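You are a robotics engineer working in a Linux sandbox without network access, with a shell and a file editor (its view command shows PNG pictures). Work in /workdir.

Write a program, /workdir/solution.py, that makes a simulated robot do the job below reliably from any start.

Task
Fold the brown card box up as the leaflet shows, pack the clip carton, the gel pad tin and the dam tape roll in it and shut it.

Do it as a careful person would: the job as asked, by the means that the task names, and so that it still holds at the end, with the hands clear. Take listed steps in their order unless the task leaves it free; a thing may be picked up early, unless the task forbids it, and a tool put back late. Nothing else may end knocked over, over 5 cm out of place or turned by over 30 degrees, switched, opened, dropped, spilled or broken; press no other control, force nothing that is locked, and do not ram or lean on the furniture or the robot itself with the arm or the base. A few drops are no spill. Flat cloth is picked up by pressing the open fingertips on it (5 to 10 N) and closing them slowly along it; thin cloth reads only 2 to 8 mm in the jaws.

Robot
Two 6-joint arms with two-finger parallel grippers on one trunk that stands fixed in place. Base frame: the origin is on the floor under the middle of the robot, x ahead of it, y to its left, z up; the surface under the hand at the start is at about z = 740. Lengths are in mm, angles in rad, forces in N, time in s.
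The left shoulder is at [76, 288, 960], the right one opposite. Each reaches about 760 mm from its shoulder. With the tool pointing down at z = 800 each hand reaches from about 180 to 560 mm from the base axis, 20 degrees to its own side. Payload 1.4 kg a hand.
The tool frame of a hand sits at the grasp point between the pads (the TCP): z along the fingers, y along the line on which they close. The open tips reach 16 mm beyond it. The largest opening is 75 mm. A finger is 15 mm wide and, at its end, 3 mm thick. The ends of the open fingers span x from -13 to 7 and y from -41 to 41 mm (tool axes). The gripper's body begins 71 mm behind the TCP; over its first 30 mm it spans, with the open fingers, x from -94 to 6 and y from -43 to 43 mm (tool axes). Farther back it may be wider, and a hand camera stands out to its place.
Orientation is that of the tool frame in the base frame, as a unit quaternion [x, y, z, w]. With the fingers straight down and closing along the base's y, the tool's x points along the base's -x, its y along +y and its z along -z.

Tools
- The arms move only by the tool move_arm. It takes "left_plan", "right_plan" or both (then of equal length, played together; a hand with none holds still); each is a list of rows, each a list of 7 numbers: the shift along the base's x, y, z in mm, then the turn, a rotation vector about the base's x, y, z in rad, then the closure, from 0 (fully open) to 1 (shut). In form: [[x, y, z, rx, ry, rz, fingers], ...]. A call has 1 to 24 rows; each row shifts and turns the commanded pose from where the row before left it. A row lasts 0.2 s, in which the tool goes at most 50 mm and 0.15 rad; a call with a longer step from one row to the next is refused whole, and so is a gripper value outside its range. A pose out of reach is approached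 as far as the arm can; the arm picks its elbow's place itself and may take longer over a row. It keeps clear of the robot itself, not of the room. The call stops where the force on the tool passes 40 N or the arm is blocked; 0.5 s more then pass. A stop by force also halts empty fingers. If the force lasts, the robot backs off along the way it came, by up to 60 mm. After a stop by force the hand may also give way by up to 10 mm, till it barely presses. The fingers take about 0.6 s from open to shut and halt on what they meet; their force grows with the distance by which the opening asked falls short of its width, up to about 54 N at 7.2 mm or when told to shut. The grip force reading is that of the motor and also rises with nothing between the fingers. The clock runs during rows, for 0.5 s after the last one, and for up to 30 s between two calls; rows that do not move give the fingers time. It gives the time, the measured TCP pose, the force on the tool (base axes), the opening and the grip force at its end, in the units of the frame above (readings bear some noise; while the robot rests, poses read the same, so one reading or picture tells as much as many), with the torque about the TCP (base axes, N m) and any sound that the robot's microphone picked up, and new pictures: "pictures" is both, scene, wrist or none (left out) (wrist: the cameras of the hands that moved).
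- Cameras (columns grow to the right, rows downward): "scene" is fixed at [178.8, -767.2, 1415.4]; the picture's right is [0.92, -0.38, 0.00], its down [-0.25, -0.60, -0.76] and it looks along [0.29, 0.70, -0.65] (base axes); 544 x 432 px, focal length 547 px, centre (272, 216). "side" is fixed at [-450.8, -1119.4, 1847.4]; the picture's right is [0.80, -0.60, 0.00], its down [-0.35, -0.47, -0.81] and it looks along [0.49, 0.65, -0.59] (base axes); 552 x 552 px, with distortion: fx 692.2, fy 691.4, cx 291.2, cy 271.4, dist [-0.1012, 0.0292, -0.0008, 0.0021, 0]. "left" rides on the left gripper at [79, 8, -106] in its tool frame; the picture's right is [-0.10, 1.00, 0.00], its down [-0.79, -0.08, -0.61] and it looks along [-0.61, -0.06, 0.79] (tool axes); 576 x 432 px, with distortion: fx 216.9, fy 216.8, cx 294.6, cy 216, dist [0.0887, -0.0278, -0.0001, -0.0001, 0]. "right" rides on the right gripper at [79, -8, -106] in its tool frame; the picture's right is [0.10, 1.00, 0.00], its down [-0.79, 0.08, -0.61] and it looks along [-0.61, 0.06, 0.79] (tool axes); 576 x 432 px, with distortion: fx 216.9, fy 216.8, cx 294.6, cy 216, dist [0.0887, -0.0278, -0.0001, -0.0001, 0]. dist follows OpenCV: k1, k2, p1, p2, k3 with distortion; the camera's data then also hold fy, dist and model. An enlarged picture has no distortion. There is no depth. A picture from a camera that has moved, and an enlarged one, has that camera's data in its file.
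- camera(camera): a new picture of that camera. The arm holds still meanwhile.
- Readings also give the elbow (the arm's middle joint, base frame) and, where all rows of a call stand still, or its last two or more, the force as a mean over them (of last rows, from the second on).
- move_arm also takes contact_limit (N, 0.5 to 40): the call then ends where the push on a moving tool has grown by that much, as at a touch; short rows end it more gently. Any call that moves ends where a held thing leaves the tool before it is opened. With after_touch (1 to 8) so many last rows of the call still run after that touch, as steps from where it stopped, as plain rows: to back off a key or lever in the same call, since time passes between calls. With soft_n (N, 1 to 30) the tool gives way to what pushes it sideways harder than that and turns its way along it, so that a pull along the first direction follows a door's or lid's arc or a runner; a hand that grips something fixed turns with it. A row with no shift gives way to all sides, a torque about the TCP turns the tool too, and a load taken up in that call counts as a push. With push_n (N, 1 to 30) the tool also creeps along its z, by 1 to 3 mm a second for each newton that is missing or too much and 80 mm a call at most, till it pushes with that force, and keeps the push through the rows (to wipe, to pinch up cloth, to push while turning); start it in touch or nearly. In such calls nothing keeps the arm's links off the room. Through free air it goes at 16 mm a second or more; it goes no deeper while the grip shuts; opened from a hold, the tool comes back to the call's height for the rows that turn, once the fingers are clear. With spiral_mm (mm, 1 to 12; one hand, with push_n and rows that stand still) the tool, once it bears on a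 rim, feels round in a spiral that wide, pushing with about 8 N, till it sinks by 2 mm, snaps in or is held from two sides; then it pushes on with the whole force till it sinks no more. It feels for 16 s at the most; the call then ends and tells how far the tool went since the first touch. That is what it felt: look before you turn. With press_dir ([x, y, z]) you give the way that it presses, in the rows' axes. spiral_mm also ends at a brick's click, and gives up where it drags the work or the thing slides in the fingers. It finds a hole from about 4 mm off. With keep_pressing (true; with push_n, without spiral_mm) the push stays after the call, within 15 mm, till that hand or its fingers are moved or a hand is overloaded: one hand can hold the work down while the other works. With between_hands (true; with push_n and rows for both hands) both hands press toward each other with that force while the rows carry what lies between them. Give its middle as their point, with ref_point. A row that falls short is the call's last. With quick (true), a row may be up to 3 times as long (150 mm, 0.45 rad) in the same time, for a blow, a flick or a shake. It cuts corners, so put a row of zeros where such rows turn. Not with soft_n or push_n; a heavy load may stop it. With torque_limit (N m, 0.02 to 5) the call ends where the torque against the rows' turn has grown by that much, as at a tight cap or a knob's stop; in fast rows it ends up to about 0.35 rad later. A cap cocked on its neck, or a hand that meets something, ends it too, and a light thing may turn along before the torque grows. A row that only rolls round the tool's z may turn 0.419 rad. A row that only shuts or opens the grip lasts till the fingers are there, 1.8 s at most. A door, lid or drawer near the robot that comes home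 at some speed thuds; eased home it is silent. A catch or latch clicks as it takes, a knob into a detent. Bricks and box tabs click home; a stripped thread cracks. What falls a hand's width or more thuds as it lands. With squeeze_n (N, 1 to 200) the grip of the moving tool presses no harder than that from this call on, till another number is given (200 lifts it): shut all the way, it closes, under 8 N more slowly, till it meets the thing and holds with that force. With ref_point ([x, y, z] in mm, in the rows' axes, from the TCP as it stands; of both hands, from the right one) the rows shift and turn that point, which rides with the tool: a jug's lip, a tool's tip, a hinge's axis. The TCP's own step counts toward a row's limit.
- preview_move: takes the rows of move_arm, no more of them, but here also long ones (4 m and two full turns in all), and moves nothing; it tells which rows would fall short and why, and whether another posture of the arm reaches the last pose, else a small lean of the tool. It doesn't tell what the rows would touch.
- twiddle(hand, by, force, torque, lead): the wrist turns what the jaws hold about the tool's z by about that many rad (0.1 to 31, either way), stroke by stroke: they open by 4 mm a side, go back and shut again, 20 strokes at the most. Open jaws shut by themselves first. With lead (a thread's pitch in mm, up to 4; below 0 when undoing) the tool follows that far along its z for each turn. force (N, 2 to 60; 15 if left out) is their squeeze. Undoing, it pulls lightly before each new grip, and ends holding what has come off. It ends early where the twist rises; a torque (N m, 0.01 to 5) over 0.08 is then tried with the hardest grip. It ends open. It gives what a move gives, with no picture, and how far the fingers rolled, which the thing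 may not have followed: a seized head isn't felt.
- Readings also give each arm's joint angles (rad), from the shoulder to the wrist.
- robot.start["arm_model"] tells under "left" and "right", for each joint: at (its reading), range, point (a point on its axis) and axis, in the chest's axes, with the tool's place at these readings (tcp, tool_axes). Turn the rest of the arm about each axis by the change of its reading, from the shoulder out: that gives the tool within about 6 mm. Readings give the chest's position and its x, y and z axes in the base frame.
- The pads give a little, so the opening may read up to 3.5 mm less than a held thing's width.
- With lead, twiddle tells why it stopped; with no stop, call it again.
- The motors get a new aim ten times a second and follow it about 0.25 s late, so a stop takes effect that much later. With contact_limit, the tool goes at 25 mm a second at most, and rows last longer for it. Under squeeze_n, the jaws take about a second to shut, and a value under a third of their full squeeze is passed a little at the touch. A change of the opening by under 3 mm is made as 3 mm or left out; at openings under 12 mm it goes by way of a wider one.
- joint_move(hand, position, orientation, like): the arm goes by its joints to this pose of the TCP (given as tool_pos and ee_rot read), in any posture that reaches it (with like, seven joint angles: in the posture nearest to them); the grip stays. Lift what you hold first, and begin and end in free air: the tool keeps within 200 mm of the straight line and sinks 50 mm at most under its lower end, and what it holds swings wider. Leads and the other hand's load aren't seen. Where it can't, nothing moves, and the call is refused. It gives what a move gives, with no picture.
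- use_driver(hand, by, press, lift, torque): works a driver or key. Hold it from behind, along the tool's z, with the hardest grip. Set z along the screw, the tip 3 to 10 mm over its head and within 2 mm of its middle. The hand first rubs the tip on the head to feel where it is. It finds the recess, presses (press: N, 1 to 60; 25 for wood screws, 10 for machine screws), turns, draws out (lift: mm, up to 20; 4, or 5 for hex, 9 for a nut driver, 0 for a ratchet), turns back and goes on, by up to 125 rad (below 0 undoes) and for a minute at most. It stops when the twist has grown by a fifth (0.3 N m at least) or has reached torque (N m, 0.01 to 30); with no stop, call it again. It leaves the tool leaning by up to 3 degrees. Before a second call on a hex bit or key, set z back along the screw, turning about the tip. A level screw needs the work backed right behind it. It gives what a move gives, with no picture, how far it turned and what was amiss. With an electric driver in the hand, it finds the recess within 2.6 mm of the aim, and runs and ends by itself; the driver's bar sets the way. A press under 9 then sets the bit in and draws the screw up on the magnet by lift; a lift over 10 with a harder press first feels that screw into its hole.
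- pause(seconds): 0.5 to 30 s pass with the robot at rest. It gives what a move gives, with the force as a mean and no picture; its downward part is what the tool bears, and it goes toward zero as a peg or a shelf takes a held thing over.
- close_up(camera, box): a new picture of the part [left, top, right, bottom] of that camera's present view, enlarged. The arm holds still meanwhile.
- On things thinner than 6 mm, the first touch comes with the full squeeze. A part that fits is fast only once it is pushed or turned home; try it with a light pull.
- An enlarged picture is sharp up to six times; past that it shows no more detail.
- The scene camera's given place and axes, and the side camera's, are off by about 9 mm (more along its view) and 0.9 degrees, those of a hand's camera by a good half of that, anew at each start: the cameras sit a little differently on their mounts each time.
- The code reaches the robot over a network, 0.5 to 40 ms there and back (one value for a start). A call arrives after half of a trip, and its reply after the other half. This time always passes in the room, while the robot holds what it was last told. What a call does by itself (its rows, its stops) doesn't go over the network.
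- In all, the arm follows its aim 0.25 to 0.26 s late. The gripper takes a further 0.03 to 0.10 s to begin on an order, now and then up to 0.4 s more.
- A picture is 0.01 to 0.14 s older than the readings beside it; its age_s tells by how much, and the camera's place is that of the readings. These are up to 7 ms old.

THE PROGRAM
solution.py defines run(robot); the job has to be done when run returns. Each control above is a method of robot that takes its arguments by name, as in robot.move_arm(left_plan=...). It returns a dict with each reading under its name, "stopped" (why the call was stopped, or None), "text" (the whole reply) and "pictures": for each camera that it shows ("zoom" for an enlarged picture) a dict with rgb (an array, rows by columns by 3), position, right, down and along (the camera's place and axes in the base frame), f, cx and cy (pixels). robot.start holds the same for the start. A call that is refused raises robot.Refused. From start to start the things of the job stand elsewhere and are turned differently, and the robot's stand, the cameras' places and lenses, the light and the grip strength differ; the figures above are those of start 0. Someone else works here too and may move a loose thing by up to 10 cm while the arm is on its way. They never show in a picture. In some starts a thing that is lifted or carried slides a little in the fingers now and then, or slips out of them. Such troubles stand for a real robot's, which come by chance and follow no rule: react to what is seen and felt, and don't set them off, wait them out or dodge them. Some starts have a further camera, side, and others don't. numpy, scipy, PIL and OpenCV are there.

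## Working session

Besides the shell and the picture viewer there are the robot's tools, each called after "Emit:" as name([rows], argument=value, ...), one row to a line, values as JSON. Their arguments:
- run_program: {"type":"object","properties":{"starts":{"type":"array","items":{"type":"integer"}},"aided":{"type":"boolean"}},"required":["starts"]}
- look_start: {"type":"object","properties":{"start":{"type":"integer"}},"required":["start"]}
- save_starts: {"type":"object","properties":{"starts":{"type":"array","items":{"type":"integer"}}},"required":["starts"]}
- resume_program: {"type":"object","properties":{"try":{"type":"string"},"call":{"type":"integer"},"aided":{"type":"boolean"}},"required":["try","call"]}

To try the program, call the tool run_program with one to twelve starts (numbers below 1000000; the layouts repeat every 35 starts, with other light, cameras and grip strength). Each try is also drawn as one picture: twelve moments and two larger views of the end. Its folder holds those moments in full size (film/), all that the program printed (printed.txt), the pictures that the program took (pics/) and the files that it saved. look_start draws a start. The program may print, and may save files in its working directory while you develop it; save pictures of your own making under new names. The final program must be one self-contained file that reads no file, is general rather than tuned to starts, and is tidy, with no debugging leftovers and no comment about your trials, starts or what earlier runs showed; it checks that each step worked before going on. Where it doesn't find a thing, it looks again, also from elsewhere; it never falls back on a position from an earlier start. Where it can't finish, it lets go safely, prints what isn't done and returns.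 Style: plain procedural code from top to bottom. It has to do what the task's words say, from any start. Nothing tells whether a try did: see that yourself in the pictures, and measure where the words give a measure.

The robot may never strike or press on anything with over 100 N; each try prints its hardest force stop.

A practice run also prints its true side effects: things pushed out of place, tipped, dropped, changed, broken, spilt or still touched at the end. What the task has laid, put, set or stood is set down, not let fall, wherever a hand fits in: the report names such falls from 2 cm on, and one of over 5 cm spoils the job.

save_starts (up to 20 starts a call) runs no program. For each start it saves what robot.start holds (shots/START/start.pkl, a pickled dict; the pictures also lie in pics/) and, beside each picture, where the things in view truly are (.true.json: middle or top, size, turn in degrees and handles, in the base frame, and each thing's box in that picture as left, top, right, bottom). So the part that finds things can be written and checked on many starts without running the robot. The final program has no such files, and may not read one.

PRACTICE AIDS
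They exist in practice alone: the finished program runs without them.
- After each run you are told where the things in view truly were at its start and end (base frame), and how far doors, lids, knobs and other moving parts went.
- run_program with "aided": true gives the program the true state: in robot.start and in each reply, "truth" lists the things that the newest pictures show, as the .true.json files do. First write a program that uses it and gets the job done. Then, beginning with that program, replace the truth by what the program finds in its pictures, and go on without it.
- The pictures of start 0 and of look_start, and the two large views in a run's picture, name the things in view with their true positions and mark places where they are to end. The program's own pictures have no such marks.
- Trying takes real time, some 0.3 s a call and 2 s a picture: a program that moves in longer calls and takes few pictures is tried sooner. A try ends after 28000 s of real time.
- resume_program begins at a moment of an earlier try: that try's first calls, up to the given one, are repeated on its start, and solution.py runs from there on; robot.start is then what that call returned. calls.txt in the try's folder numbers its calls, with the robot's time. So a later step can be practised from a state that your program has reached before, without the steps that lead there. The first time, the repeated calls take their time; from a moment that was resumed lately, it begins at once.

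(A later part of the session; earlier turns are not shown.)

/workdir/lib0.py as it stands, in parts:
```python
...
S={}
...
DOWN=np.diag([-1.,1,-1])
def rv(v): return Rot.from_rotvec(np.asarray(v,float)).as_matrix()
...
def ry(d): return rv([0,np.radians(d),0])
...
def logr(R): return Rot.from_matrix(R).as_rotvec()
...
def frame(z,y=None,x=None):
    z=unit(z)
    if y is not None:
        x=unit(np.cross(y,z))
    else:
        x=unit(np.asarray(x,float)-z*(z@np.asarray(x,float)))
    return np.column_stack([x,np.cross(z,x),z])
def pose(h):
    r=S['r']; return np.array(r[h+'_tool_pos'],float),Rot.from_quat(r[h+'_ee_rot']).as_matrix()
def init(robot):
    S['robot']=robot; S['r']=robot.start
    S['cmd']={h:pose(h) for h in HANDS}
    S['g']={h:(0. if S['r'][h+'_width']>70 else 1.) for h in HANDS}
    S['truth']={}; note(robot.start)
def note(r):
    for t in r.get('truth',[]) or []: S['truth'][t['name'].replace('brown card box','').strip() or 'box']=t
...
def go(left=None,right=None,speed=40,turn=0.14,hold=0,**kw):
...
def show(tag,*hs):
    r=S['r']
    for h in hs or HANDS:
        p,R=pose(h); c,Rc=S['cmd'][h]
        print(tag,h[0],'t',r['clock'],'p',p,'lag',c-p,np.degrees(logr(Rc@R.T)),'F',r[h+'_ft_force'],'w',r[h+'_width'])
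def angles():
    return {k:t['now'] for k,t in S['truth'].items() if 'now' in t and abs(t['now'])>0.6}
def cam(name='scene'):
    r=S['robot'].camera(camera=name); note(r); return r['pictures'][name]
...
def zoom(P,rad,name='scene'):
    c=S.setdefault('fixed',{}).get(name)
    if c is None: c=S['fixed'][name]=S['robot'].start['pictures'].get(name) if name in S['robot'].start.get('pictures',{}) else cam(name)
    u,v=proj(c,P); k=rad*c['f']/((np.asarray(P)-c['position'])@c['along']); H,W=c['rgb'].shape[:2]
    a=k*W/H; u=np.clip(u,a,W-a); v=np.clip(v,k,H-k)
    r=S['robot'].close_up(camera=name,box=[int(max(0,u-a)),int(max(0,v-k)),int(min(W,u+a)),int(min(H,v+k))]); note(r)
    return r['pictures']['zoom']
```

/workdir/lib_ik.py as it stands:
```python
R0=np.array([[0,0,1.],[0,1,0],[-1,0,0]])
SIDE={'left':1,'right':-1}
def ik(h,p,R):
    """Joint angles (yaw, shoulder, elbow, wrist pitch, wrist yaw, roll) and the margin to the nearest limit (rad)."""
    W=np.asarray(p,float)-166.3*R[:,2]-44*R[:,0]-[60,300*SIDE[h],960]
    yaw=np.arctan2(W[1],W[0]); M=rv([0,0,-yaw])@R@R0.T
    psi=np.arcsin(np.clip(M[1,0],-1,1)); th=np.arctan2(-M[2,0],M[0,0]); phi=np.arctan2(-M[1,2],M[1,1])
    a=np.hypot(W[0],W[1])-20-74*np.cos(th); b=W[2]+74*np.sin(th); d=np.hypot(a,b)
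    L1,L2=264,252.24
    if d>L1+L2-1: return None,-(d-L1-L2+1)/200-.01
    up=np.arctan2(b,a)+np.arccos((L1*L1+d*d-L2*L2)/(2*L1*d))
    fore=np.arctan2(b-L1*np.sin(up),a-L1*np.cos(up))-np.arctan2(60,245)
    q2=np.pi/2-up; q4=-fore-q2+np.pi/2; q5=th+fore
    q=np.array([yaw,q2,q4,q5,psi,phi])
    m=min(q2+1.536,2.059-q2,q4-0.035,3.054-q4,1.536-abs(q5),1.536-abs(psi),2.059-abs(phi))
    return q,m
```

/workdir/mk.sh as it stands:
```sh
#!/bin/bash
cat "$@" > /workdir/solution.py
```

View /workdir/pics/g3.png

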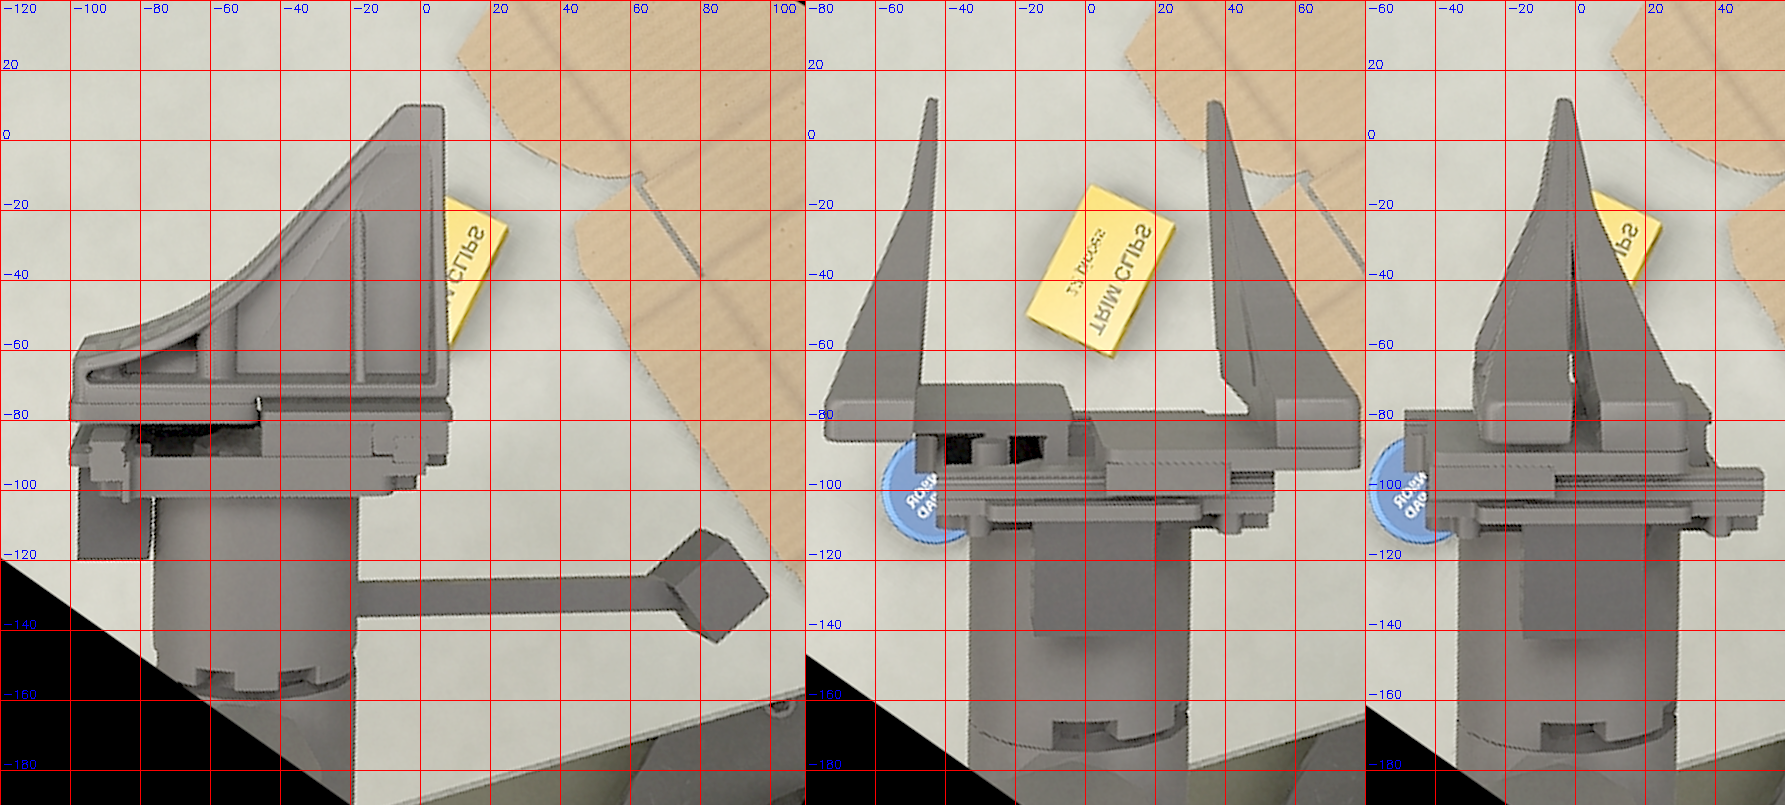

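```bash
cd /workdir; cat >> lib0.py <<'EOF'
def boxframe():
    t=S['truth']; b=t['box']; a=np.radians(b['yaw'])
    return np.array([b['centre'][0],b['centre'][1],740.]),rv([0,0,a])
def tru(tag=''):
    b=S['truth']['box']; print('   truth',tag,b['centre'],b['yaw'],b['tilt'],angles())
def tip(h,f=0):
    p,R=pose(h); return p+R@[0,f*(S['r'][h+'_width']/2+1),11]
EOF
cat > e2.py <<'EOF'
def run(robot):
    init(robot)
    o,B=boxframe()
    W=lambda *v:o+B@np.array(v,float)
    Rl=B@frame([0.3,0.1,-1],x=[0,-1,0])
    t=np.radians(32)
    Rr=B@frame([-np.cos(t),0,-np.sin(t)],x=[0,-1,0])
    f=1 if Rr[2,1]<0 else -1
    off=Rr@[0,f*38.5,11]
    print(ik('left',W(0,0,14),Rl),ik('right',W(150,0,0)-off,Rr))
    go(left=(W(0,0,80),Rl,1),right=(W(155,0,80)-off,Rr,0))
    go(left=(W(0,0,25),),right=(W(155,0,15)-off,)) if 0 else None
    go(left=(W(0,0,25),None),right=(W(155,0,15)-off,None)); show('above')
    for k in range(7):
        go(left=(W(0,0,20-4*k),None),right=(W(155,0,10-3*k)-off,None)); show('down')
        print('    ',B.T@(tip('left')-o),B.T@(tip('right',f)-o))
    zoom(W(100,0,20),120,'side'); cam('right'); tru()
    for k in range(8):
        go(right=(W(150-4*k,0,-4)-off,None)); show('in','right')
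        print('    ',B.T@(tip('right',f)-o))
    zoom(W(100,0,20),120); tru()
    for k in range(8):
        go(right=(W(122,0,0+4*k)-off,None)); show('up','right')
        print('    ',B.T@(tip('right',f)-o))
        if k%2: cam('right'); tru()
EOF
./mk.sh lib0.py lib_ik.py e2.py
```

```text
(no output)
```

Emit:
run_program(starts=[7], aided=true)

```text
start 7: the program ran to its end; ended at 20 s after 32 calls; force stops 0; side effects: kit box is still touched; picture: runs/007_start7/film.png
truly, at the start (base frame, mm): brown card box middle [429.0, 87.0, 741.0], turned -108.0 degrees; clip carton middle [501.0, -139.0, 750.0], turned 42.0 degrees; brown card box inside top [431.0, 86.0, 743.0], turned -108.0 degrees; gel pad tin middle [424.0, -242.0, 749.0], turned -121.0 degrees; dam tape roll middle [474.0, 362.0, 749.0], turned 108.0 degrees; brown card box left front ear middle [373.0, 222.0, 741.0], turned to -0.0 degrees (shut 90.0, open 0.0); brown card box front wall middle [340.0, 116.0, 741.0], turned to -0.0 degrees (shut 90.0, open 0.0); brown card box wall top middle [314.0, 125.0, 741.0], turned to -0.0 degrees (shut 90.0, open 0.0); brown card box inner wall middle [287.0, 133.0, 741.0], turned to -0.0 degrees (shut 90.0, open 0.0); brown card box right front ear middle [304.0, 11.0, 741.0], turned to -0.0 degrees (shut 90.0, open 0.0); brown card box right side middle [395.0, -19.0, 741.0], turned to 0.0 degrees (shut 90.0, open 0.0); brown card box left side middle [464.0, 192.0, 741.0], turned to 0.0 degrees (shut 90.0, open 0.0); brown card box right back ear middle [483.0, -48.0, 741.0], turned to 0.0 degrees (shut 90.0, open 0.0); brown card box left back ear middle [552.0, 163.0, 741.0], turned to 0.0 degrees (shut 90.0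, open 0.0); brown card box back wall middle [518.0, 58.0, 741.0], turned to -0.0 degrees (shut 90.0, open 0.0); brown card box right lid wing middle [574.0, -66.0, 741.0], turned to 0.0 degrees (shut 90.0, open 0.0)
truly, at the end (base frame, mm): brown card box middle [431.0, 89.0, 741.0], turned -108.0 degrees; clip carton middle [501.0, -139.0, 750.0], turned 42.0 degrees; brown card box inside top [432.0, 89.0, 743.0], turned -108.0 degrees; gel pad tin middle [424.0, -242.0, 749.0], turned -121.0 degrees; dam tape roll middle [474.0, 362.0, 749.0], turned 108.0 degrees; brown card box right side middle [396.0, -16.0, 742.0], turned to 0.1 degrees (shut 90.0, open 0.0); brown card box back wall middle [520.0, 60.0, 741.0], turned to 0.0 degrees (shut 90.0, open 0.0); brown card box front wall middle [342.0, 119.0, 742.0], turned to 0.0 degrees (shut 90.0, open 0.0); brown card box right front ear middle [306.0, 14.0, 742.0], turned to 0.0 degrees (shut 90.0, open 0.0); brown card box left side middle [466.0, 195.0, 741.0], turned to 0.0 degrees (shut 90.0, open 0.0); brown card box right back ear middle [484.0, -45.0, 742.0], turned to 0.1 degrees (shut 90.0, open 0.0); brown card box wall top middle [315.0, 128.0, 742.0], turned to -0.0 degrees (shut 90.0, open 0.0); brown card box left back ear middle [554.0, 165.0, 741.0], turned to 0.0 degrees (shut 90.0, open 0.0); brown card box left front ear middle [376.0, 225.0, 742.0], turned to -0.0 degrees (shut 90.0, open 0.0); brown card box inner wall middle [289.0, 136.0, 742.0], turned to -0.0 degrees (shut 90.0, open 0.0); brown card box lid middle [604.0, 32.0, 741.0], turned to -0.0 degrees (shut 90.0, open 0.0)
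truly, parts that move: brown card box left front ear turns from 90 (shut) to 0 (open) degrees: -0 at the start, -0 to -0 on the way, -0 at the end; brown card box front wall turns from 90 (shut) to 0 (open) degrees: -0 at the start, -0 to -0 on the way, 0 at the end; brown card box wall top turns from 90 (shut) to 0 (open) degrees: -0 at the start, -0 to -0 on the way, -0 at the end; brown card box inner wall turns from 90 (shut) to 0 (open) degrees: -0 at the start, -0 to -0 on the way, -0 at the end; brown card box right front ear turns from 90 (shut) to 0 (open) degrees: -0 at the start, -0 to -0 on the way, 0 at the end; brown card box right side turns from 90 (shut) to 0 (open) degrees: 0 at the start, 0 to 0.1 on the way, 0.1 at the end; brown card box left side turns from 90 (shut) to 0 (open) degrees: 0 at the start, 0 to 0 on the way, 0 at the end; brown card box right back ear turns from 90 (shut) to 0 (open) degrees: 0 at the start, 0 to 0.1 on the way, 0.1 at the end
8  -1.5   1.9]
down l t 8.3 p [436.7  86.9 758.4] lag [ -7.7   0.1 -22.4] [-0.1  1.6 -0.7] F [-1.7, 1.8, 8.6] w 0.0
down r t 8.3 p [382.6 -49.4 780.2] lag [ 1.9 -0.5 -9.7] [-0.6  0.1 -0.4] F [-2.7, -2.7, 7.8] w 74.8
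     [0.7 8.7 7.9] [154.7  -2.    1.7]
   truth  [429.0, 87.0, 741.0] -108.0 0 {}
in r t 9.1 p [382.8 -48.6 780.6] lag [ 3.3  3.5 -6.1] [-0.8 -0.  -0.4] F [-3.8, -3.5, 4.6] w 74.8
     [153.8  -2.1   2.1]
in r t 9.9 p [384.9 -41.9 780.5] lag [ 2.4  0.6 -6. ] [-0.5  0.4 -0.6] F [-3.3, -1.5, 3.5] w 75.1
     [146.9  -1.8   1.9]
in r t 10.7 p [386.2 -40.6 780.5] lag [ 2.3  3.1 -6. ] [-0.5  0.4 -0.3] F [-3.4, -2.4, 4.1] w 75.1
     [145.3  -1.    1.9]
in r t 11.4 p [388.3 -36.3 780.6] lag [ 1.5  2.6 -6.1] [-0.5  0.5 -0.4] F [-3.1, -2.7, 3.9] w 75.1
     [140.6  -0.3   2. ]
in r t 12.2 p [388.9 -34.  780.6] lag [ 2.1  4.1 -6.1] [-0.5  0.2 -0.2] F [-4.7, -6.4, 5.4] w 75.1
     [138.2  -0.7   2. ]
in r t 12.9 p [389.4 -33.7 780.5] lag [ 2.8  7.6 -6. ] [-0.5 -0.3 -0. ] F [-6.4, -7.3, 7.6] w 75.1
     [137.9  -0.6   1.9]
in r t 13.6 p [391.  -32.9 780.2] lag [ 2.5 10.6 -5.7] [-0.3 -0.7  0.4] F [-6.0, -9.0, 7.9] w 75.1
     [136.8   0.3   1.7]
in r t 14.3 p [391.3 -31.1 780.2] lag [ 3.4 12.6 -5.7] [-0.2 -1.2  0.5] F [-6.3, -10.8, 8.8] w 75.1
     [135.1  -0.3   1.7]
   truth  [431.0, 89.0, 741.0] -108.0 0 {}
up r t 15.1 p [391.6 -30.7 780.3] lag [ 3.1 12.2 -1.8] [-0.2 -1.3  0.8] F [-6.0, -9.4, 6.6] w 74.8
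     [134.7  -0.2   2. ]
up r t 15.9 p [391.6 -30.6 780.4] lag [ 3.1 12.1  2.1] [-0.2 -1.5  0.8] F [-4.7, -8.8, 3.7] w 74.8
     [134.6  -0.3   2.1]
   truth  [431.0, 89.0, 741.0] -108.0 0 {}
up r t 16.6 p [390.  -29.6 780.6] lag [ 4.7 11.1  5.9] [-0.1 -1.9  0.7] F [-3.4, -7.9, 1.5] w 74.8
     [134.3  -2.4   2.3]
up r t 17.4 p [388.9 -29.3 781.1] lag [ 5.8 10.8  9.4] [ 0.3 -2.3  0.8] F [-3.3, -6.9, -1.0] w 75.1
     [134.8  -3.8   2.8]
   truth  [431.0, 89.0, 741.0] -108.0 0 {}
up r t 18.1 p [389.  -28.9 781.2] lag [ 5.7 10.4 13.3] [ 1.  -2.4  1. ] F [-1.6, -5.6, -2.0] w 75.1
     [134.8  -3.8   3. ]
up r t 18.9 p [388.8 -28.3 782.5] lag [ 5.9  9.8 16. ] [ 1.5 -2.5  1.3] F [-0.7, -3.3, -4.4] w 75.1
     [134.6  -4.2   4.5]
   truth  [431.0, 89.0, 741.0] -108.0 0 {}
up r t 19.6 p [389.2 -22.9 788.9] lag [ 5.5  4.4 13.6] [ 1.1 -1.6  0.5] F [-0.3, 0.1, -3.3] w 75.1
     [129.   -4.8  10.7]
up r t 20.4 p [391.4 -21.7 794.5] lag [ 3.3  3.2 12. ] [ 0.8 -0.9  0.5] F [-0.5, -0.5, -3.9] w 75.1
     [126.8  -2.7  16.2]
   truth  [431.0, 89.0, 741.0] -108.0 0 {}
```

```bash
cd /workdir; cat > sheet.py <<'EOF'
import sys,glob,cv2,numpy as np,os
def last():
    return sorted(glob.glob('/workdir/runs/*'),key=os.path.getmtime)[-1]
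a=sys.argv[1:]
d=last() if not a or a[0]=='-' else glob.glob(f'/workdir/runs/{a[0]}_*')[0]
fs=[f for f in sorted(glob.glob(d+'/pics/*.png')) if not os.path.basename(f).startswith('000')]
sel=a[1] if len(a)>1 else ':'
fs=eval('fs['+sel+']') if ':' in sel else [fs[int(i)] for i in sel.split(',')]
cols=int(a[2]) if len(a)>2 else 3; sc=float(a[3]) if len(a)>3 else 1
ims=[]
for f in fs:
    im=cv2.imread(f); im=cv2.resize(im,(int(544*sc),int(432*sc)),interpolation=cv2.INTER_AREA); im=(255*(im/255.)**0.8).astype(np.uint8)
    cv2.putText(im,os.path.basename(f)[:-4],(3,14),0,.5,(0,0,255),1); ims.append(im)
while len(ims)%cols: ims.append(np.zeros_like(ims[0]))
cv2.imwrite('/workdir/pics/s.png',np.vstack([np.hstack(ims[i:i+cols]) for i in range(0,len(ims),cols)]))
print(d,len(fs))
EOF
python3 sheet.py - 0:6; head -30 runs/007_start7/printed.txt
```

```text
/workdir/runs/007_start7 6
(array([-0.4,  0.9,  1.5,  0.6, -0.3, -0.1]), np.float64(0.9021584978480393)) (array([ 0.3,  0.7,  2.3, -0.6,  0.8,  0.9]), np.float64(0.7832795586911081))
above l t 3.2 p [428.8  90.5 774.8] lag [ 0.2 -3.5 -9.8] [-0.9 -0.2 -0.8] F [0.3, 0.3, 1.4] w 0.0
above r t 3.2 p [379.3 -51.  791.5] lag [5.2 1.1 2. ] [ 1.5 -1.9  0. ] F [1.6, 0.2, 0.3] w 75.1
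down l t 3.9 p [434.8  88.3 771.5] lag [ -5.8  -1.3 -11.5] [-0.2  1.2 -0.7] F [-0.5, -0.1, 2.7] w 0.0
down r t 3.9 p [384.7 -49.  790.9] lag [-0.2 -0.9 -2.4] [0.8 0.3 0.1] F [-1.3, -1.0, 3.3] w 75.1
     [-0.   6.4 21. ] [154.6   0.3  12.5]
down l t 4.6 p [435.6  87.5 767.8] lag [ -6.6  -0.5 -11.8] [-0.2  1.3 -0.8] F [0.6, 0.3, 1.8] w 0.0
down r t 4.6 p [383.8 -49.2 786.6] lag [ 0.7 -0.7 -1.1] [0.9 0.1 0. ] F [-1.2, 0.3, 3.6] w 75.1
     [ 0.5  7.4 17.3] [155.1  -0.6   8.2]
down l t 5.4 p [435.   87.8 762.4] lag [ -6.   -0.8 -10.4] [-0.2  1.1 -0.7] F [0.7, 0.4, 1.5] w 0.0
down r t 5.4 p [383.4 -49.8 784. ] lag [ 1.1 -0.1 -1.5] [0.9 0.1 0.1] F [-0.9, 0.0, 3.2] w 75.1
     [ 0.4  6.7 11.9] [155.9  -0.9   5.7]
down l t 6.1 p [436.1  87.3 759.7] lag [ -7.1  -0.3 -11.7] [-0.2  1.4 -0.8] F [1.6, 0.4, 2.9] w 0.0
down r t 6.1 p [383.1 -49.6 781.9] lag [ 1.4 -0.3 -2.4] [0.8 0.1 0.1] F [-1.2, -0.3, 3.4] w 75.1
     [0.5 8.  9.2] [155.7  -1.3   3.5]
down l t 6.8 p [436.8  87.1 758.9] lag [ -7.8  -0.1 -14.9] [-0.1  1.6 -0.7] F [-0.2, -0.1, 3.5] w 0.0
down r t 6.8 p [383.5 -49.8 780.4] lag [ 1.  -0.1 -3.9] [0.5 0.2 0. ] F [-1.9, -1.4, 4.9] w 75.1
     [0.5 8.7 8.4] [155.6  -0.8   2. ]
down l t 7.6 p [436.9  87.2 758.7] lag [ -7.9  -0.2 -18.7] [-0.1  1.6 -0.7] F [0.5, 0.5, 4.7] w 0.0
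down r t 7.6 p [383.  -49.3 780.3] lag [ 1.5 -0.6 -6.8] [ 0.   0.1 -0.2] F [-3.1, -2.4, 6.7] w 74.8
     [0.4 8.8 8.2] [154.8  -1.5   1.9]
down l t 8.3 p [436.7  86.9 758.4] lag [ -7.7   0.1 -22.4] [-0.1  1.6 -0.7] F [-1.7, 1.8, 8.6] w 0.0
down r t 8.3 p [382.6 -49.4 780.2] lag [ 1.9 -0.5 -9.7] [-0.6  0.1 -0.4] F [-2.7, -2.7, 7.8] w 74.8
     [0.7 8.7 7.9] [154.7  -2.    1.7]
   truth  [429.0, 87.0, 741.0] -108.0 0 {}
in r t 9.1 p [382.8 -48.6 780.6] lag [ 3.3  3.5 -6.1] [-0.8 -0.  -0.4] F [-3.8, -3.5, 4.6] w 74.8
     [153.8  -2.1   2.1]
in r t 9.9 p [384.9 -41.9 780.5] lag [ 2.4  0.6 -6. ] [-0.5  0.4 -0.6] F [-3.3, -1.5, 3.5] w 75.1
     [146.9  -1.8   1.9]
in r t 10.7 p [386.2 -40.6 780.5] lag [ 2.3  3.1 -6. ] [-0.5  0.4 -0.3] F [-3.4, -2.4, 4.1] w 75.1
```

View /workdir/pics/s.png

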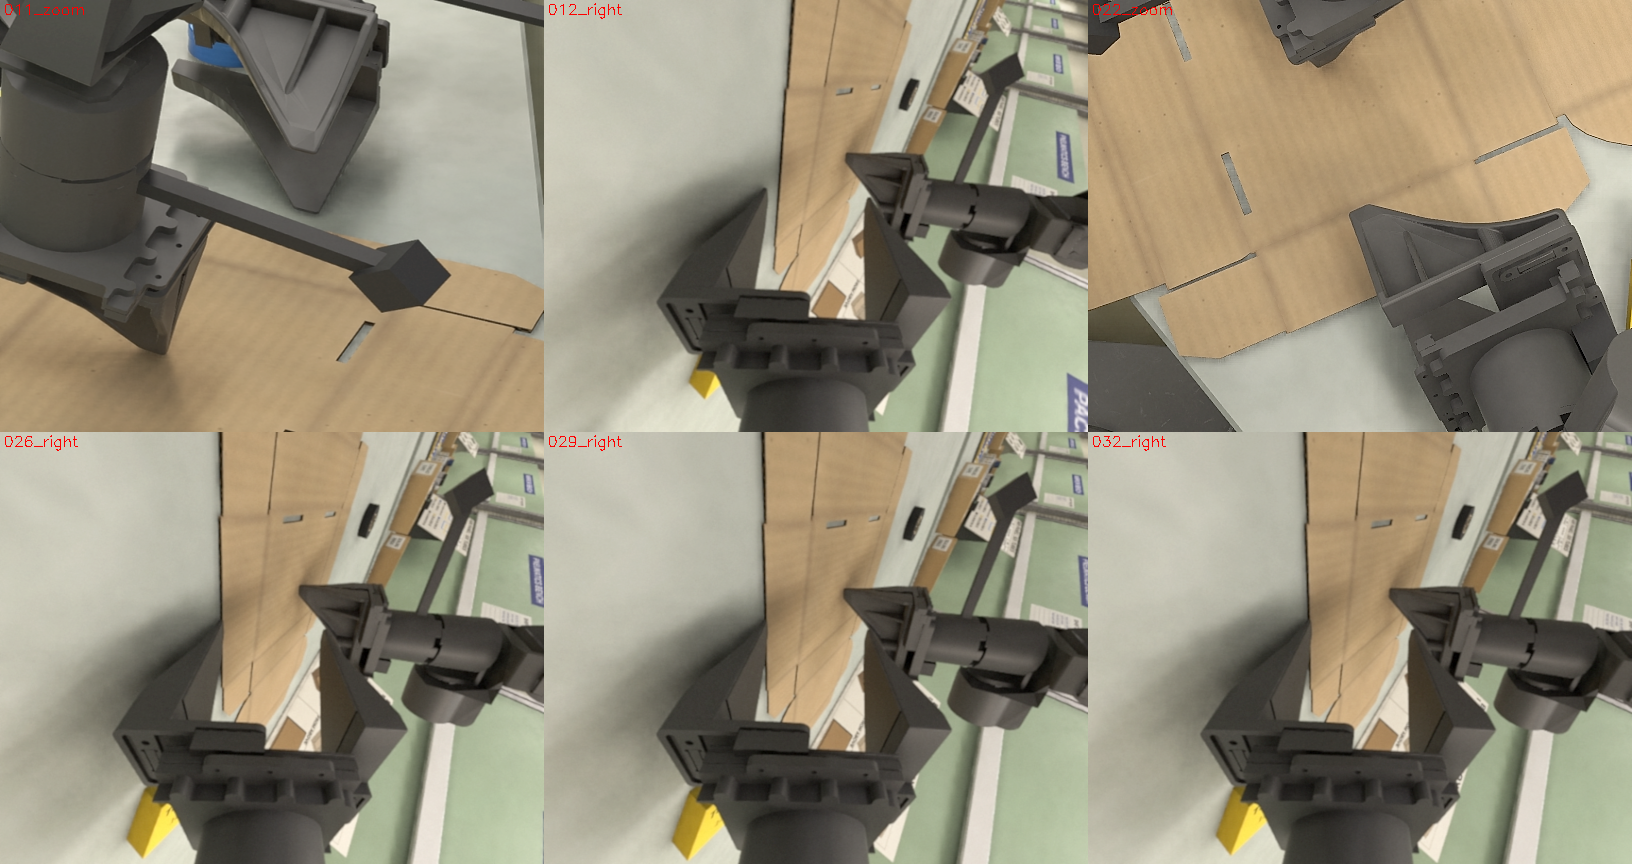

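```bash
cd /workdir; cat >> lib0.py <<'EOF'
def settle(tg,n=3,tol=1.5,**kw):
    for i in range(n):
        mv={}
        for h,(p,R) in tg.items():
            pm,Rm=pose(h); c,Rc=S['cmd'][h]
            if np.linalg.norm(p-pm)>tol: mv[h]=(c+(p-pm),rv(0.7*logr(R@Rm.T))@Rc)
        if not mv: break
        go(**mv,**kw)
EOF
cat > e2.py <<'EOF'
def run(robot):
    init(robot)
    o,B=boxframe()
    W=lambda *v:o+B@np.array(v,float)
    Rl=B@frame([0.3,0.1,-1],x=[0,-1,0])
    t=np.radians(28)
    Rr=B@frame([-np.cos(t),0,-np.sin(t)],x=[0,-1,0])
    f=1 if Rr[2,1]<0 else -1
    off=Rr@[0,f*38.5,11]
    go(left=(W(-125,0,80),Rl,1),right=(W(155,0,80)-off,Rr,0))
    go(left=(W(-125,0,-10),None),right=(W(155,0,-4)-off,None),speed=15); show('down')
    print('    ',B.T@(tip('left')-o),B.T@(tip('right',f)-o))
    go(right=(W(125,0,-4)-off,None),speed=5); show('in','right')
    print('    ',B.T@(tip('right',f)-o)); cam('right'); tru()
    for k in range(6):
        go(right=(W(125,0,2+4*k)-off,None)); show('up','right')
        print('    ',B.T@(tip('right',f)-o))
        if k>1: cam('right'); tru()
EOF
./mk.sh lib0.py lib_ik.py e2.py
```

```text
(no output)
```

Emit:
run_program(starts=[7], aided=true)

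```text
start 7: the program ran to its end; ended at 11 s after 14 calls; force stops 0; side effects: kit box left side is still touched; picture: runs/008_start7/film.png
truly, at the start (base frame, mm): brown card box middle [429.0, 87.0, 741.0], turned -108.0 degrees; clip carton middle [501.0, -139.0, 750.0], turned 42.0 degrees; brown card box inside top [431.0, 86.0, 743.0], turned -108.0 degrees; gel pad tin middle [424.0, -242.0, 749.0], turned -121.0 degrees; dam tape roll middle [474.0, 362.0, 749.0], turned 108.0 degrees; brown card box left front ear middle [373.0, 222.0, 741.0], turned to -0.0 degrees (shut 90.0, open 0.0); brown card box front wall middle [340.0, 116.0, 741.0], turned to -0.0 degrees (shut 90.0, open 0.0); brown card box wall top middle [314.0, 125.0, 741.0], turned to -0.0 degrees (shut 90.0, open 0.0); brown card box inner wall middle [287.0, 133.0, 741.0], turned to -0.0 degrees (shut 90.0, open 0.0); brown card box right front ear middle [304.0, 11.0, 741.0], turned to -0.0 degrees (shut 90.0, open 0.0); brown card box right side middle [395.0, -19.0, 741.0], turned to 0.0 degrees (shut 90.0, open 0.0); brown card box left side middle [464.0, 192.0, 741.0], turned to 0.0 degrees (shut 90.0, open 0.0); brown card box right back ear middle [483.0, -48.0, 741.0], turned to 0.0 degrees (shut 90.0, open 0.0); brown card box left back ear middle [552.0, 163.0, 741.0], turned to 0.0 degrees (shut 90.0, open 0.0); brown card box back wall middle [518.0, 58.0, 741.0], turned to -0.0 degrees (shut 90.0, open 0.0); brown card box right lid wing middle [574.0, -66.0, 741.0], turned to 0.0 degrees (shut 90.0, open 0.0)
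truly, at the end (base frame, mm): brown card box middle [430.0, 89.0, 741.0], turned -108.0 degrees; clip carton middle [501.0, -139.0, 750.0], turned 42.0 degrees; brown card box inside top [432.0, 88.0, 743.0], turned -108.0 degrees; gel pad tin middle [424.0, -242.0, 749.0], turned -121.0 degrees; dam tape roll middle [474.0, 362.0, 749.0], turned 108.0 degrees; brown card box left side middle [465.0, 194.0, 741.0], turned to -0.1 degrees (shut 90.0, open 0.0); brown card box right side middle [395.0, -17.0, 742.0], turned to 0.2 degrees (shut 90.0, open 0.0); brown card box left back ear middle [554.0, 164.0, 742.0], turned to 0.1 degrees (shut 90.0, open 0.0); brown card box left front ear middle [375.0, 224.0, 742.0], turned to 0.1 degrees (shut 90.0, open 0.0); brown card box right front ear middle [305.0, 13.0, 742.0], turned to 0.0 degrees (shut 90.0, open 0.0); brown card box right back ear middle [483.0, -46.0, 742.0], turned to 0.1 degrees (shut 90.0, open 0.0); brown card box back wall middle [519.0, 59.0, 741.0], turned to 0.0 degrees (shut 90.0, open 0.0); brown card box front wall middle [341.0, 118.0, 742.0], turned to 0.0 degrees (shut 90.0, open 0.0); brown card box wall top middle [315.0, 127.0, 742.0], turned to -0.0 degrees (shut 90.0, open 0.0); brown card box left lid wing middle [637.0, 125.0, 742.0], turned to 0.0 degrees (shut 90.0, open 0.0); brown card box inner wall middle [289.0, 136.0, 742.0], turned to -0.0 degrees (shut 90.0, open 0.0)
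truly, parts that move: brown card box left front ear turns from 90 (shut) to 0 (open) degrees: -0 at the start, -0 to 0.1 on the way, 0.1 at the end; brown card box front wall turns from 90 (shut) to 0 (open) degrees: -0 at the start, -0 to -0 on the way, 0 at the end; brown card box wall top turns from 90 (shut) to 0 (open) degrees: -0 at the start, -0 to -0 on the way, -0 at the end; brown card box inner wall turns from 90 (shut) to 0 (open) degrees: -0 at the start, -0 to -0 on the way, -0 at the end; brown card box right front ear turns from 90 (shut) to 0 (open) degrees: -0 at the start, -0 to -0 on the way, 0 at the end; brown card box right side turns from 90 (shut) to 0 (open) degrees: 0 at the start, 0 to 0.2 on the way, 0.2 at the end; brown card box left side turns from 90 (shut) to 0 (open) degrees: 0 at the start, -0.1 to 0 on the way, -0.1 at the end; brown card box right back ear turns from 90 (shut) to 0 (open) degrees: 0 at the start, 0 to 0.1 on the way, 0.1 at the end
down l t 4.1 p [469.5 204.1 758.3] lag [ -1.9   1.8 -28.3] [-0.3  0.5 -0.4] F [-2.6, 1.3, 10.2] w 0.0
down r t 4.1 p [378.2 -53.3 780.6] lag [ 5.5  0.8 -5.4] [-0.1 -1.1 -0.3] F [-3.4, -3.4, 6.0] w 74.8
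     [-120.8    3.5    7.8] [157.6  -5.7   1.6]
in r t 6.0 p [389.2 -34.4 780.8] lag [ 3.8 10.5 -5.6] [-0.6 -0.9  0. ] F [-5.8, -9.8, 7.9] w 74.8
     [135.9  -1.1   1.7]
   truth  [430.0, 88.0, 742.0] -108.0 0 {}
up r t 6.8 p [389.4 -34.2 780.9] lag [ 3.6 10.3  0.3] [-0.6 -1.   0.1] F [-3.9, -6.5, 3.0] w 74.8
     [135.6  -1.    1.8]
up r t 7.5 p [389.5 -34.1 781.1] lag [ 3.5 10.2  4.1] [-0.6 -1.   0.1] F [-2.3, -7.9, 0.8] w 74.8
     [135.5  -1.    2. ]
up r t 8.3 p [389.5 -34.2 781.2] lag [ 3.5 10.3  8. ] [-0.1 -1.4  0.4] F [-1.5, -5.3, -1.8] w 75.1
     [136.1  -1.1   2.1]
   truth  [430.0, 88.0, 742.0] -108.0 0 {}
up r t 9.1 p [389.7 -33.9 781.3] lag [ 3.3 10.  11.9] [ 0.5 -1.6  0.7] F [0.0, -4.5, -2.9] w 75.1
     [136.1  -1.1   2.3]
   truth  [430.0, 88.0, 742.0] -108.0 0 {}
up r t 9.8 p [389.7 -33.3 781.9] lag [ 3.3  9.4 15.3] [ 1.2 -1.8  1. ] F [0.3, -3.4, -4.4] w 75.1
     [136.1  -1.3   3. ]
   truth  [430.0, 88.0, 742.0] -108.0 0 {}
up r t 10.6 p [389.3 -28.6 789.7] lag [ 3.7  4.7 11.5] [ 0.9 -1.2  0.5] F [-0.5, 0.3, -3.5] w 75.1
     [131.5  -2.7  10.7]
   truth  [430.0, 89.0, 741.0] -108.0 0 {}
```

```bash
cd /workdir; cat > e2.py <<'EOF'
def run(robot):
    init(robot)
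    o,B=boxframe()
    W=lambda *v:o+B@np.array(v,float)
    Rl=B@frame([0.3,0.1,-1],x=[0,-1,0])
    for td in (80,65,50,38,22):
        t=np.radians(td)
        Rr=B@frame([-np.cos(t),0,-np.sin(t)],x=[0,-1,0])
        f=1 if Rr[2,1]<0 else -1
        off=Rr@[0,f*38.5,11]
        if td==80:
            go(left=(W(-125,0,80),Rl,1),right=(W(155,0,80)-off,Rr,0))
            go(left=(W(-125,0,-10),None),speed=15)
        go(right=[(W(170,0,50)-off,Rr),(W(155,0,30)-off,Rr)])
        go(right=(W(155,0,-6)-off,None),speed=15)
        a=B.T@(tip('right',f)-o)
        go(right=(W(122,0,-6)-off,None),speed=5)
        print(td,'down',a,'in',B.T@(tip('right',f)-o),S['r']['right_ft_force'])
        robot.close_up(camera='right',box=[170,150,290,240])
        go(right=(W(122,0,26)-off,None),speed=3)
        print('    up',B.T@(tip('right',f)-o),S['r']['right_ft_force']); note(robot.close_up(camera='right',box=[170,150,290,240])); tru()
        go(right=(W(170,0,26)-off,None))
EOF
./mk.sh lib0.py lib_ik.py e2.py
```

```text
(no output)
```

Emit:
run_program(starts=[7], aided=true)

```text
start 7: the program ran to its end; ended at 43 s after 37 calls; force stops 1, the hardest at 40 N; side effects: kit box left side is still touched; picture: runs/009_start7/film.png
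truly, at the start (base frame, mm): brown card box middle [429.0, 87.0, 741.0], turned -108.0 degrees; clip carton middle [501.0, -139.0, 750.0], turned 42.0 degrees; brown card box inside top [431.0, 86.0, 743.0], turned -108.0 degrees; gel pad tin middle [424.0, -242.0, 749.0], turned -121.0 degrees; dam tape roll middle [474.0, 362.0, 749.0], turned 108.0 degrees; brown card box left front ear middle [373.0, 222.0, 741.0], turned to -0.0 degrees (shut 90.0, open 0.0); brown card box front wall middle [340.0, 116.0, 741.0], turned to -0.0 degrees (shut 90.0, open 0.0); brown card box wall top middle [314.0, 125.0, 741.0], turned to -0.0 degrees (shut 90.0, open 0.0); brown card box inner wall middle [287.0, 133.0, 741.0], turned to -0.0 degrees (shut 90.0, open 0.0); brown card box right front ear middle [304.0, 11.0, 741.0], turned to -0.0 degrees (shut 90.0, open 0.0); brown card box right side middle [395.0, -19.0, 741.0], turned to 0.0 degrees (shut 90.0, open 0.0); brown card box left side middle [464.0, 192.0, 741.0], turned to 0.0 degrees (shut 90.0, open 0.0); brown card box right back ear middle [483.0, -48.0, 741.0], turned to 0.0 degrees (shut 90.0, open 0.0); brown card box left back ear middle [552.0, 163.0, 741.0], turned to 0.0 degrees (shut 90.0, open 0.0); brown card box back wall middle [518.0, 58.0, 741.0], turned to -0.0 degrees (shut 90.0, open 0.0); brown card box right lid wing middle [574.0, -66.0, 741.0], turned to 0.0 degrees (shut 90.0, open 0.0)
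truly, at the end (base frame, mm): brown card box middle [432.0, 96.0, 742.0], turned -108.0 degrees; clip carton middle [501.0, -139.0, 750.0], turned 42.0 degrees; brown card box inside top [434.0, 96.0, 743.0], turned -108.0 degrees; gel pad tin middle [424.0, -242.0, 749.0], turned -121.0 degrees; dam tape roll middle [474.0, 362.0, 749.0], turned 108.0 degrees; brown card box left side middle [467.0, 202.0, 741.0], turned to -0.0 degrees (shut 90.0, open 0.0); brown card box right side middle [398.0, -9.0, 742.0], turned to -0.0 degrees (shut 90.0, open 0.0); brown card box left back ear middle [556.0, 173.0, 742.0], turned to 0.1 degrees (shut 90.0, open 0.0); brown card box left front ear middle [377.0, 232.0, 742.0], turned to 0.1 degrees (shut 90.0, open 0.0); brown card box right front ear middle [307.0, 21.0, 742.0], turned to 0.1 degrees (shut 90.0, open 0.0); brown card box right back ear middle [486.0, -38.0, 742.0], turned to 0.1 degrees (shut 90.0, open 0.0); brown card box back wall middle [521.0, 67.0, 742.0], turned to 0.0 degrees (shut 90.0, open 0.0); brown card box front wall middle [343.0, 126.0, 742.0], turned to 0.0 degrees (shut 90.0, open 0.0); brown card box wall top middle [317.0, 134.0, 742.0], turned to -0.0 degrees (shut 90.0, open 0.0); brown card box left lid wing middle [640.0, 134.0, 742.0], turned to 0.1 degrees (shut 90.0, open 0.0); brown card box inner wall middle [291.0, 143.0, 742.0], turned to -0.0 degrees (shut 90.0, open 0.0)
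truly, parts that move: brown card box left front ear turns from 90 (shut) to 0 (open) degrees: -0 at the start, -0 to 0.1 on the way, 0.1 at the end; brown card box front wall turns from 90 (shut) to 0 (open) degrees: -0 at the start, -0 to -0 on the way, 0 at the end; brown card box wall top turns from 90 (shut) to 0 (open) degrees: -0 at the start, -0 to -0 on the way, -0 at the end; brown card box inner wall turns from 90 (shut) to 0 (open) degrees: -0 at the start, -0 to -0 on the way, -0 at the end; brown card box right front ear turns from 90 (shut) to 0 (open) degrees: -0 at the start, -0 to 0.1 on the way, 0.1 at the end; brown card box right side turns from 90 (shut) to 0 (open) degrees: 0 at the start, 0 to 0 on the way, -0 at the end; brown card box left side turns from 90 (shut) to 0 (open) degrees: 0 at the start, -0.1 to 0 on the way, -0 at the end; brown card box right back ear turns from 90 (shut) to 0 (open) degrees: 0 at the start, 0 to 0.1 on the way, 0.1 at the end
80 down [155.9   4.2   5.8] in [152.7   3.1   6.2] [-6.1, -10.8, 6.3]
    up [132.2  -0.1  13.5] [-0.7, -1.0, -1.9]
   truth  [429.0, 87.0, 741.0] -108.0 0 {}
65 down [156.6   4.3   4.7] in [154.7   3.6   5. ] [-6.0, -11.8, 11.2]
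    up [134.5  -3.1   9.7] [0.0, -1.3, -3.1]
   truth  [429.0, 87.0, 742.0] -108.0 0 {}
   STOP stopped in row 6 (right hand): the force on the tool passed its limit at 40 N (the readings are from after the stop); the commanded pose is now the measured one []
50 down [155.9   5.5   3.6] in [148.    7.1   3.7] [0.0, 0.8, 1.2]
    up [129.9  -6.4  14.4] [-0.5, -0.9, -4.0]
   truth  [429.0, 87.0, 742.0] -108.0 0 {}
38 down [158.8  -1.2   2.6] in [138.6   5.4   2.4] [-7.4, -25.3, 23.1]
    up [128.3  -4.5  14.9] [0.5, 0.2, -3.9]
   truth  [431.0, 94.0, 742.0] -108.0 0 {}
22 down [159.1  -1.4   1. ] in [129.    0.1   0.7] [-4.1, -7.7, 8.2]
    up [123.5  -0.1  20.7] [2.2, 1.3, -4.8]
   truth  [432.0, 97.0, 742.0] -108.0 0 {}
```

```bash
cd /workdir; python3 sheet.py - 0:10 4 0.75
```

```text
/workdir/runs/009_start7 10
```

View /workdir/pics/s.png

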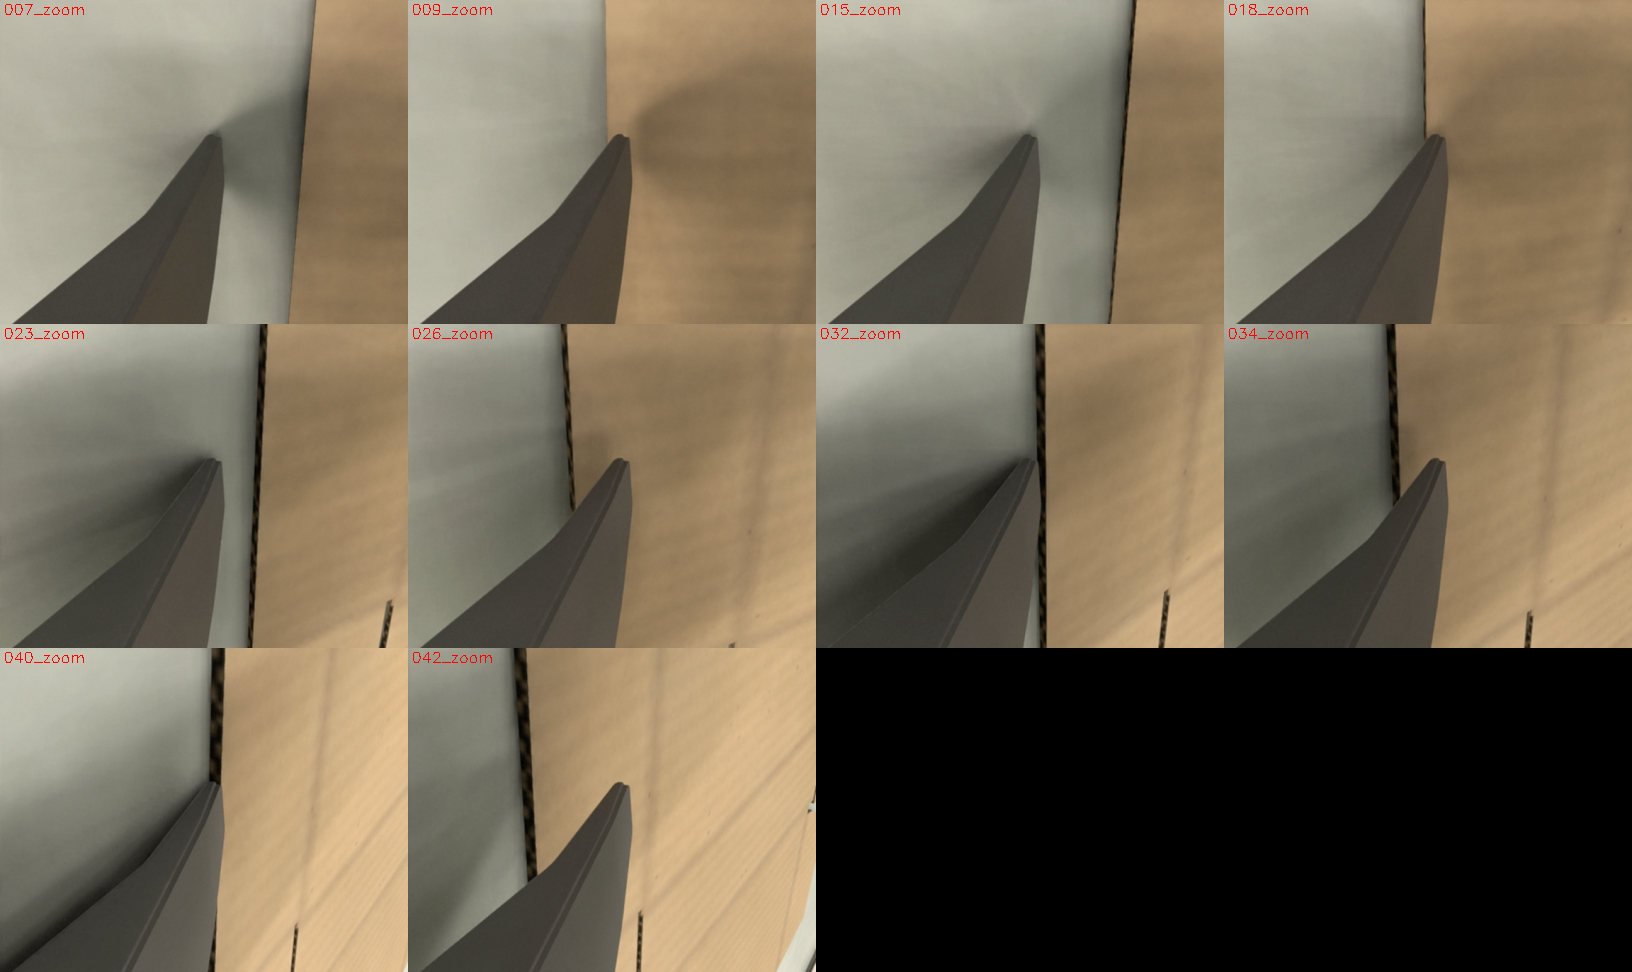

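```bash
cd /workdir; sed -i 's#/2+1),11\]#/2),16]#' lib0.py; cat > e2.py <<'EOF'
def run(robot):
    init(robot)
    o,B=boxframe()
    W=lambda *v:o+B@np.array(v,float)
    h='right'
    R=B@ry(-2)@frame([0,0,-1],x=[0,-1,0])
    f=1 if (B.T@R)[0,1]<0 else -1
    def rep(tag,pic=True):
        r=S['r']; print(tag,'in',B.T@(tip(h,f)-o),'out',B.T@(tip(h,-f)-o),'w',r[h+'_width'],r[h+'_grasp_force'],B.T@r[h+'_ft_force'],r[h+'_wrist_torque'])
        if pic: cam(h); tru()
    R=B@ry(2)@frame([0,0,-1],x=[0,-1,0])
    print(ik(h,W(110,0,16),R))
    go(left=([330,330,950],DOWN),right=(W(108,0,60),R,0))
    go(right=(W(108,0,30),R,0)); settle({h:(W(108,0,28),R)}); rep('above',0)
    p,Rc=S['cmd'][h]
    go(right=(p-[0,0,32],None),speed=10); rep('down')
    go(right=(None,None,1),squeeze_n=7,hold=6); rep('pinch')
    piv=tip(h,f)-[0,0,20]
    for k in range(6):
        p,Rc=S['cmd'][h]; Q=B@ry(-7)@B.T
        go(right=(piv+Q@(p-piv),Q@Rc),turn=0.05); rep('roll')
    go(right=(None,None,0),hold=3); rep('open')
EOF
./mk.sh lib0.py lib_ik.py e2.py
```

```text
(no output)
```

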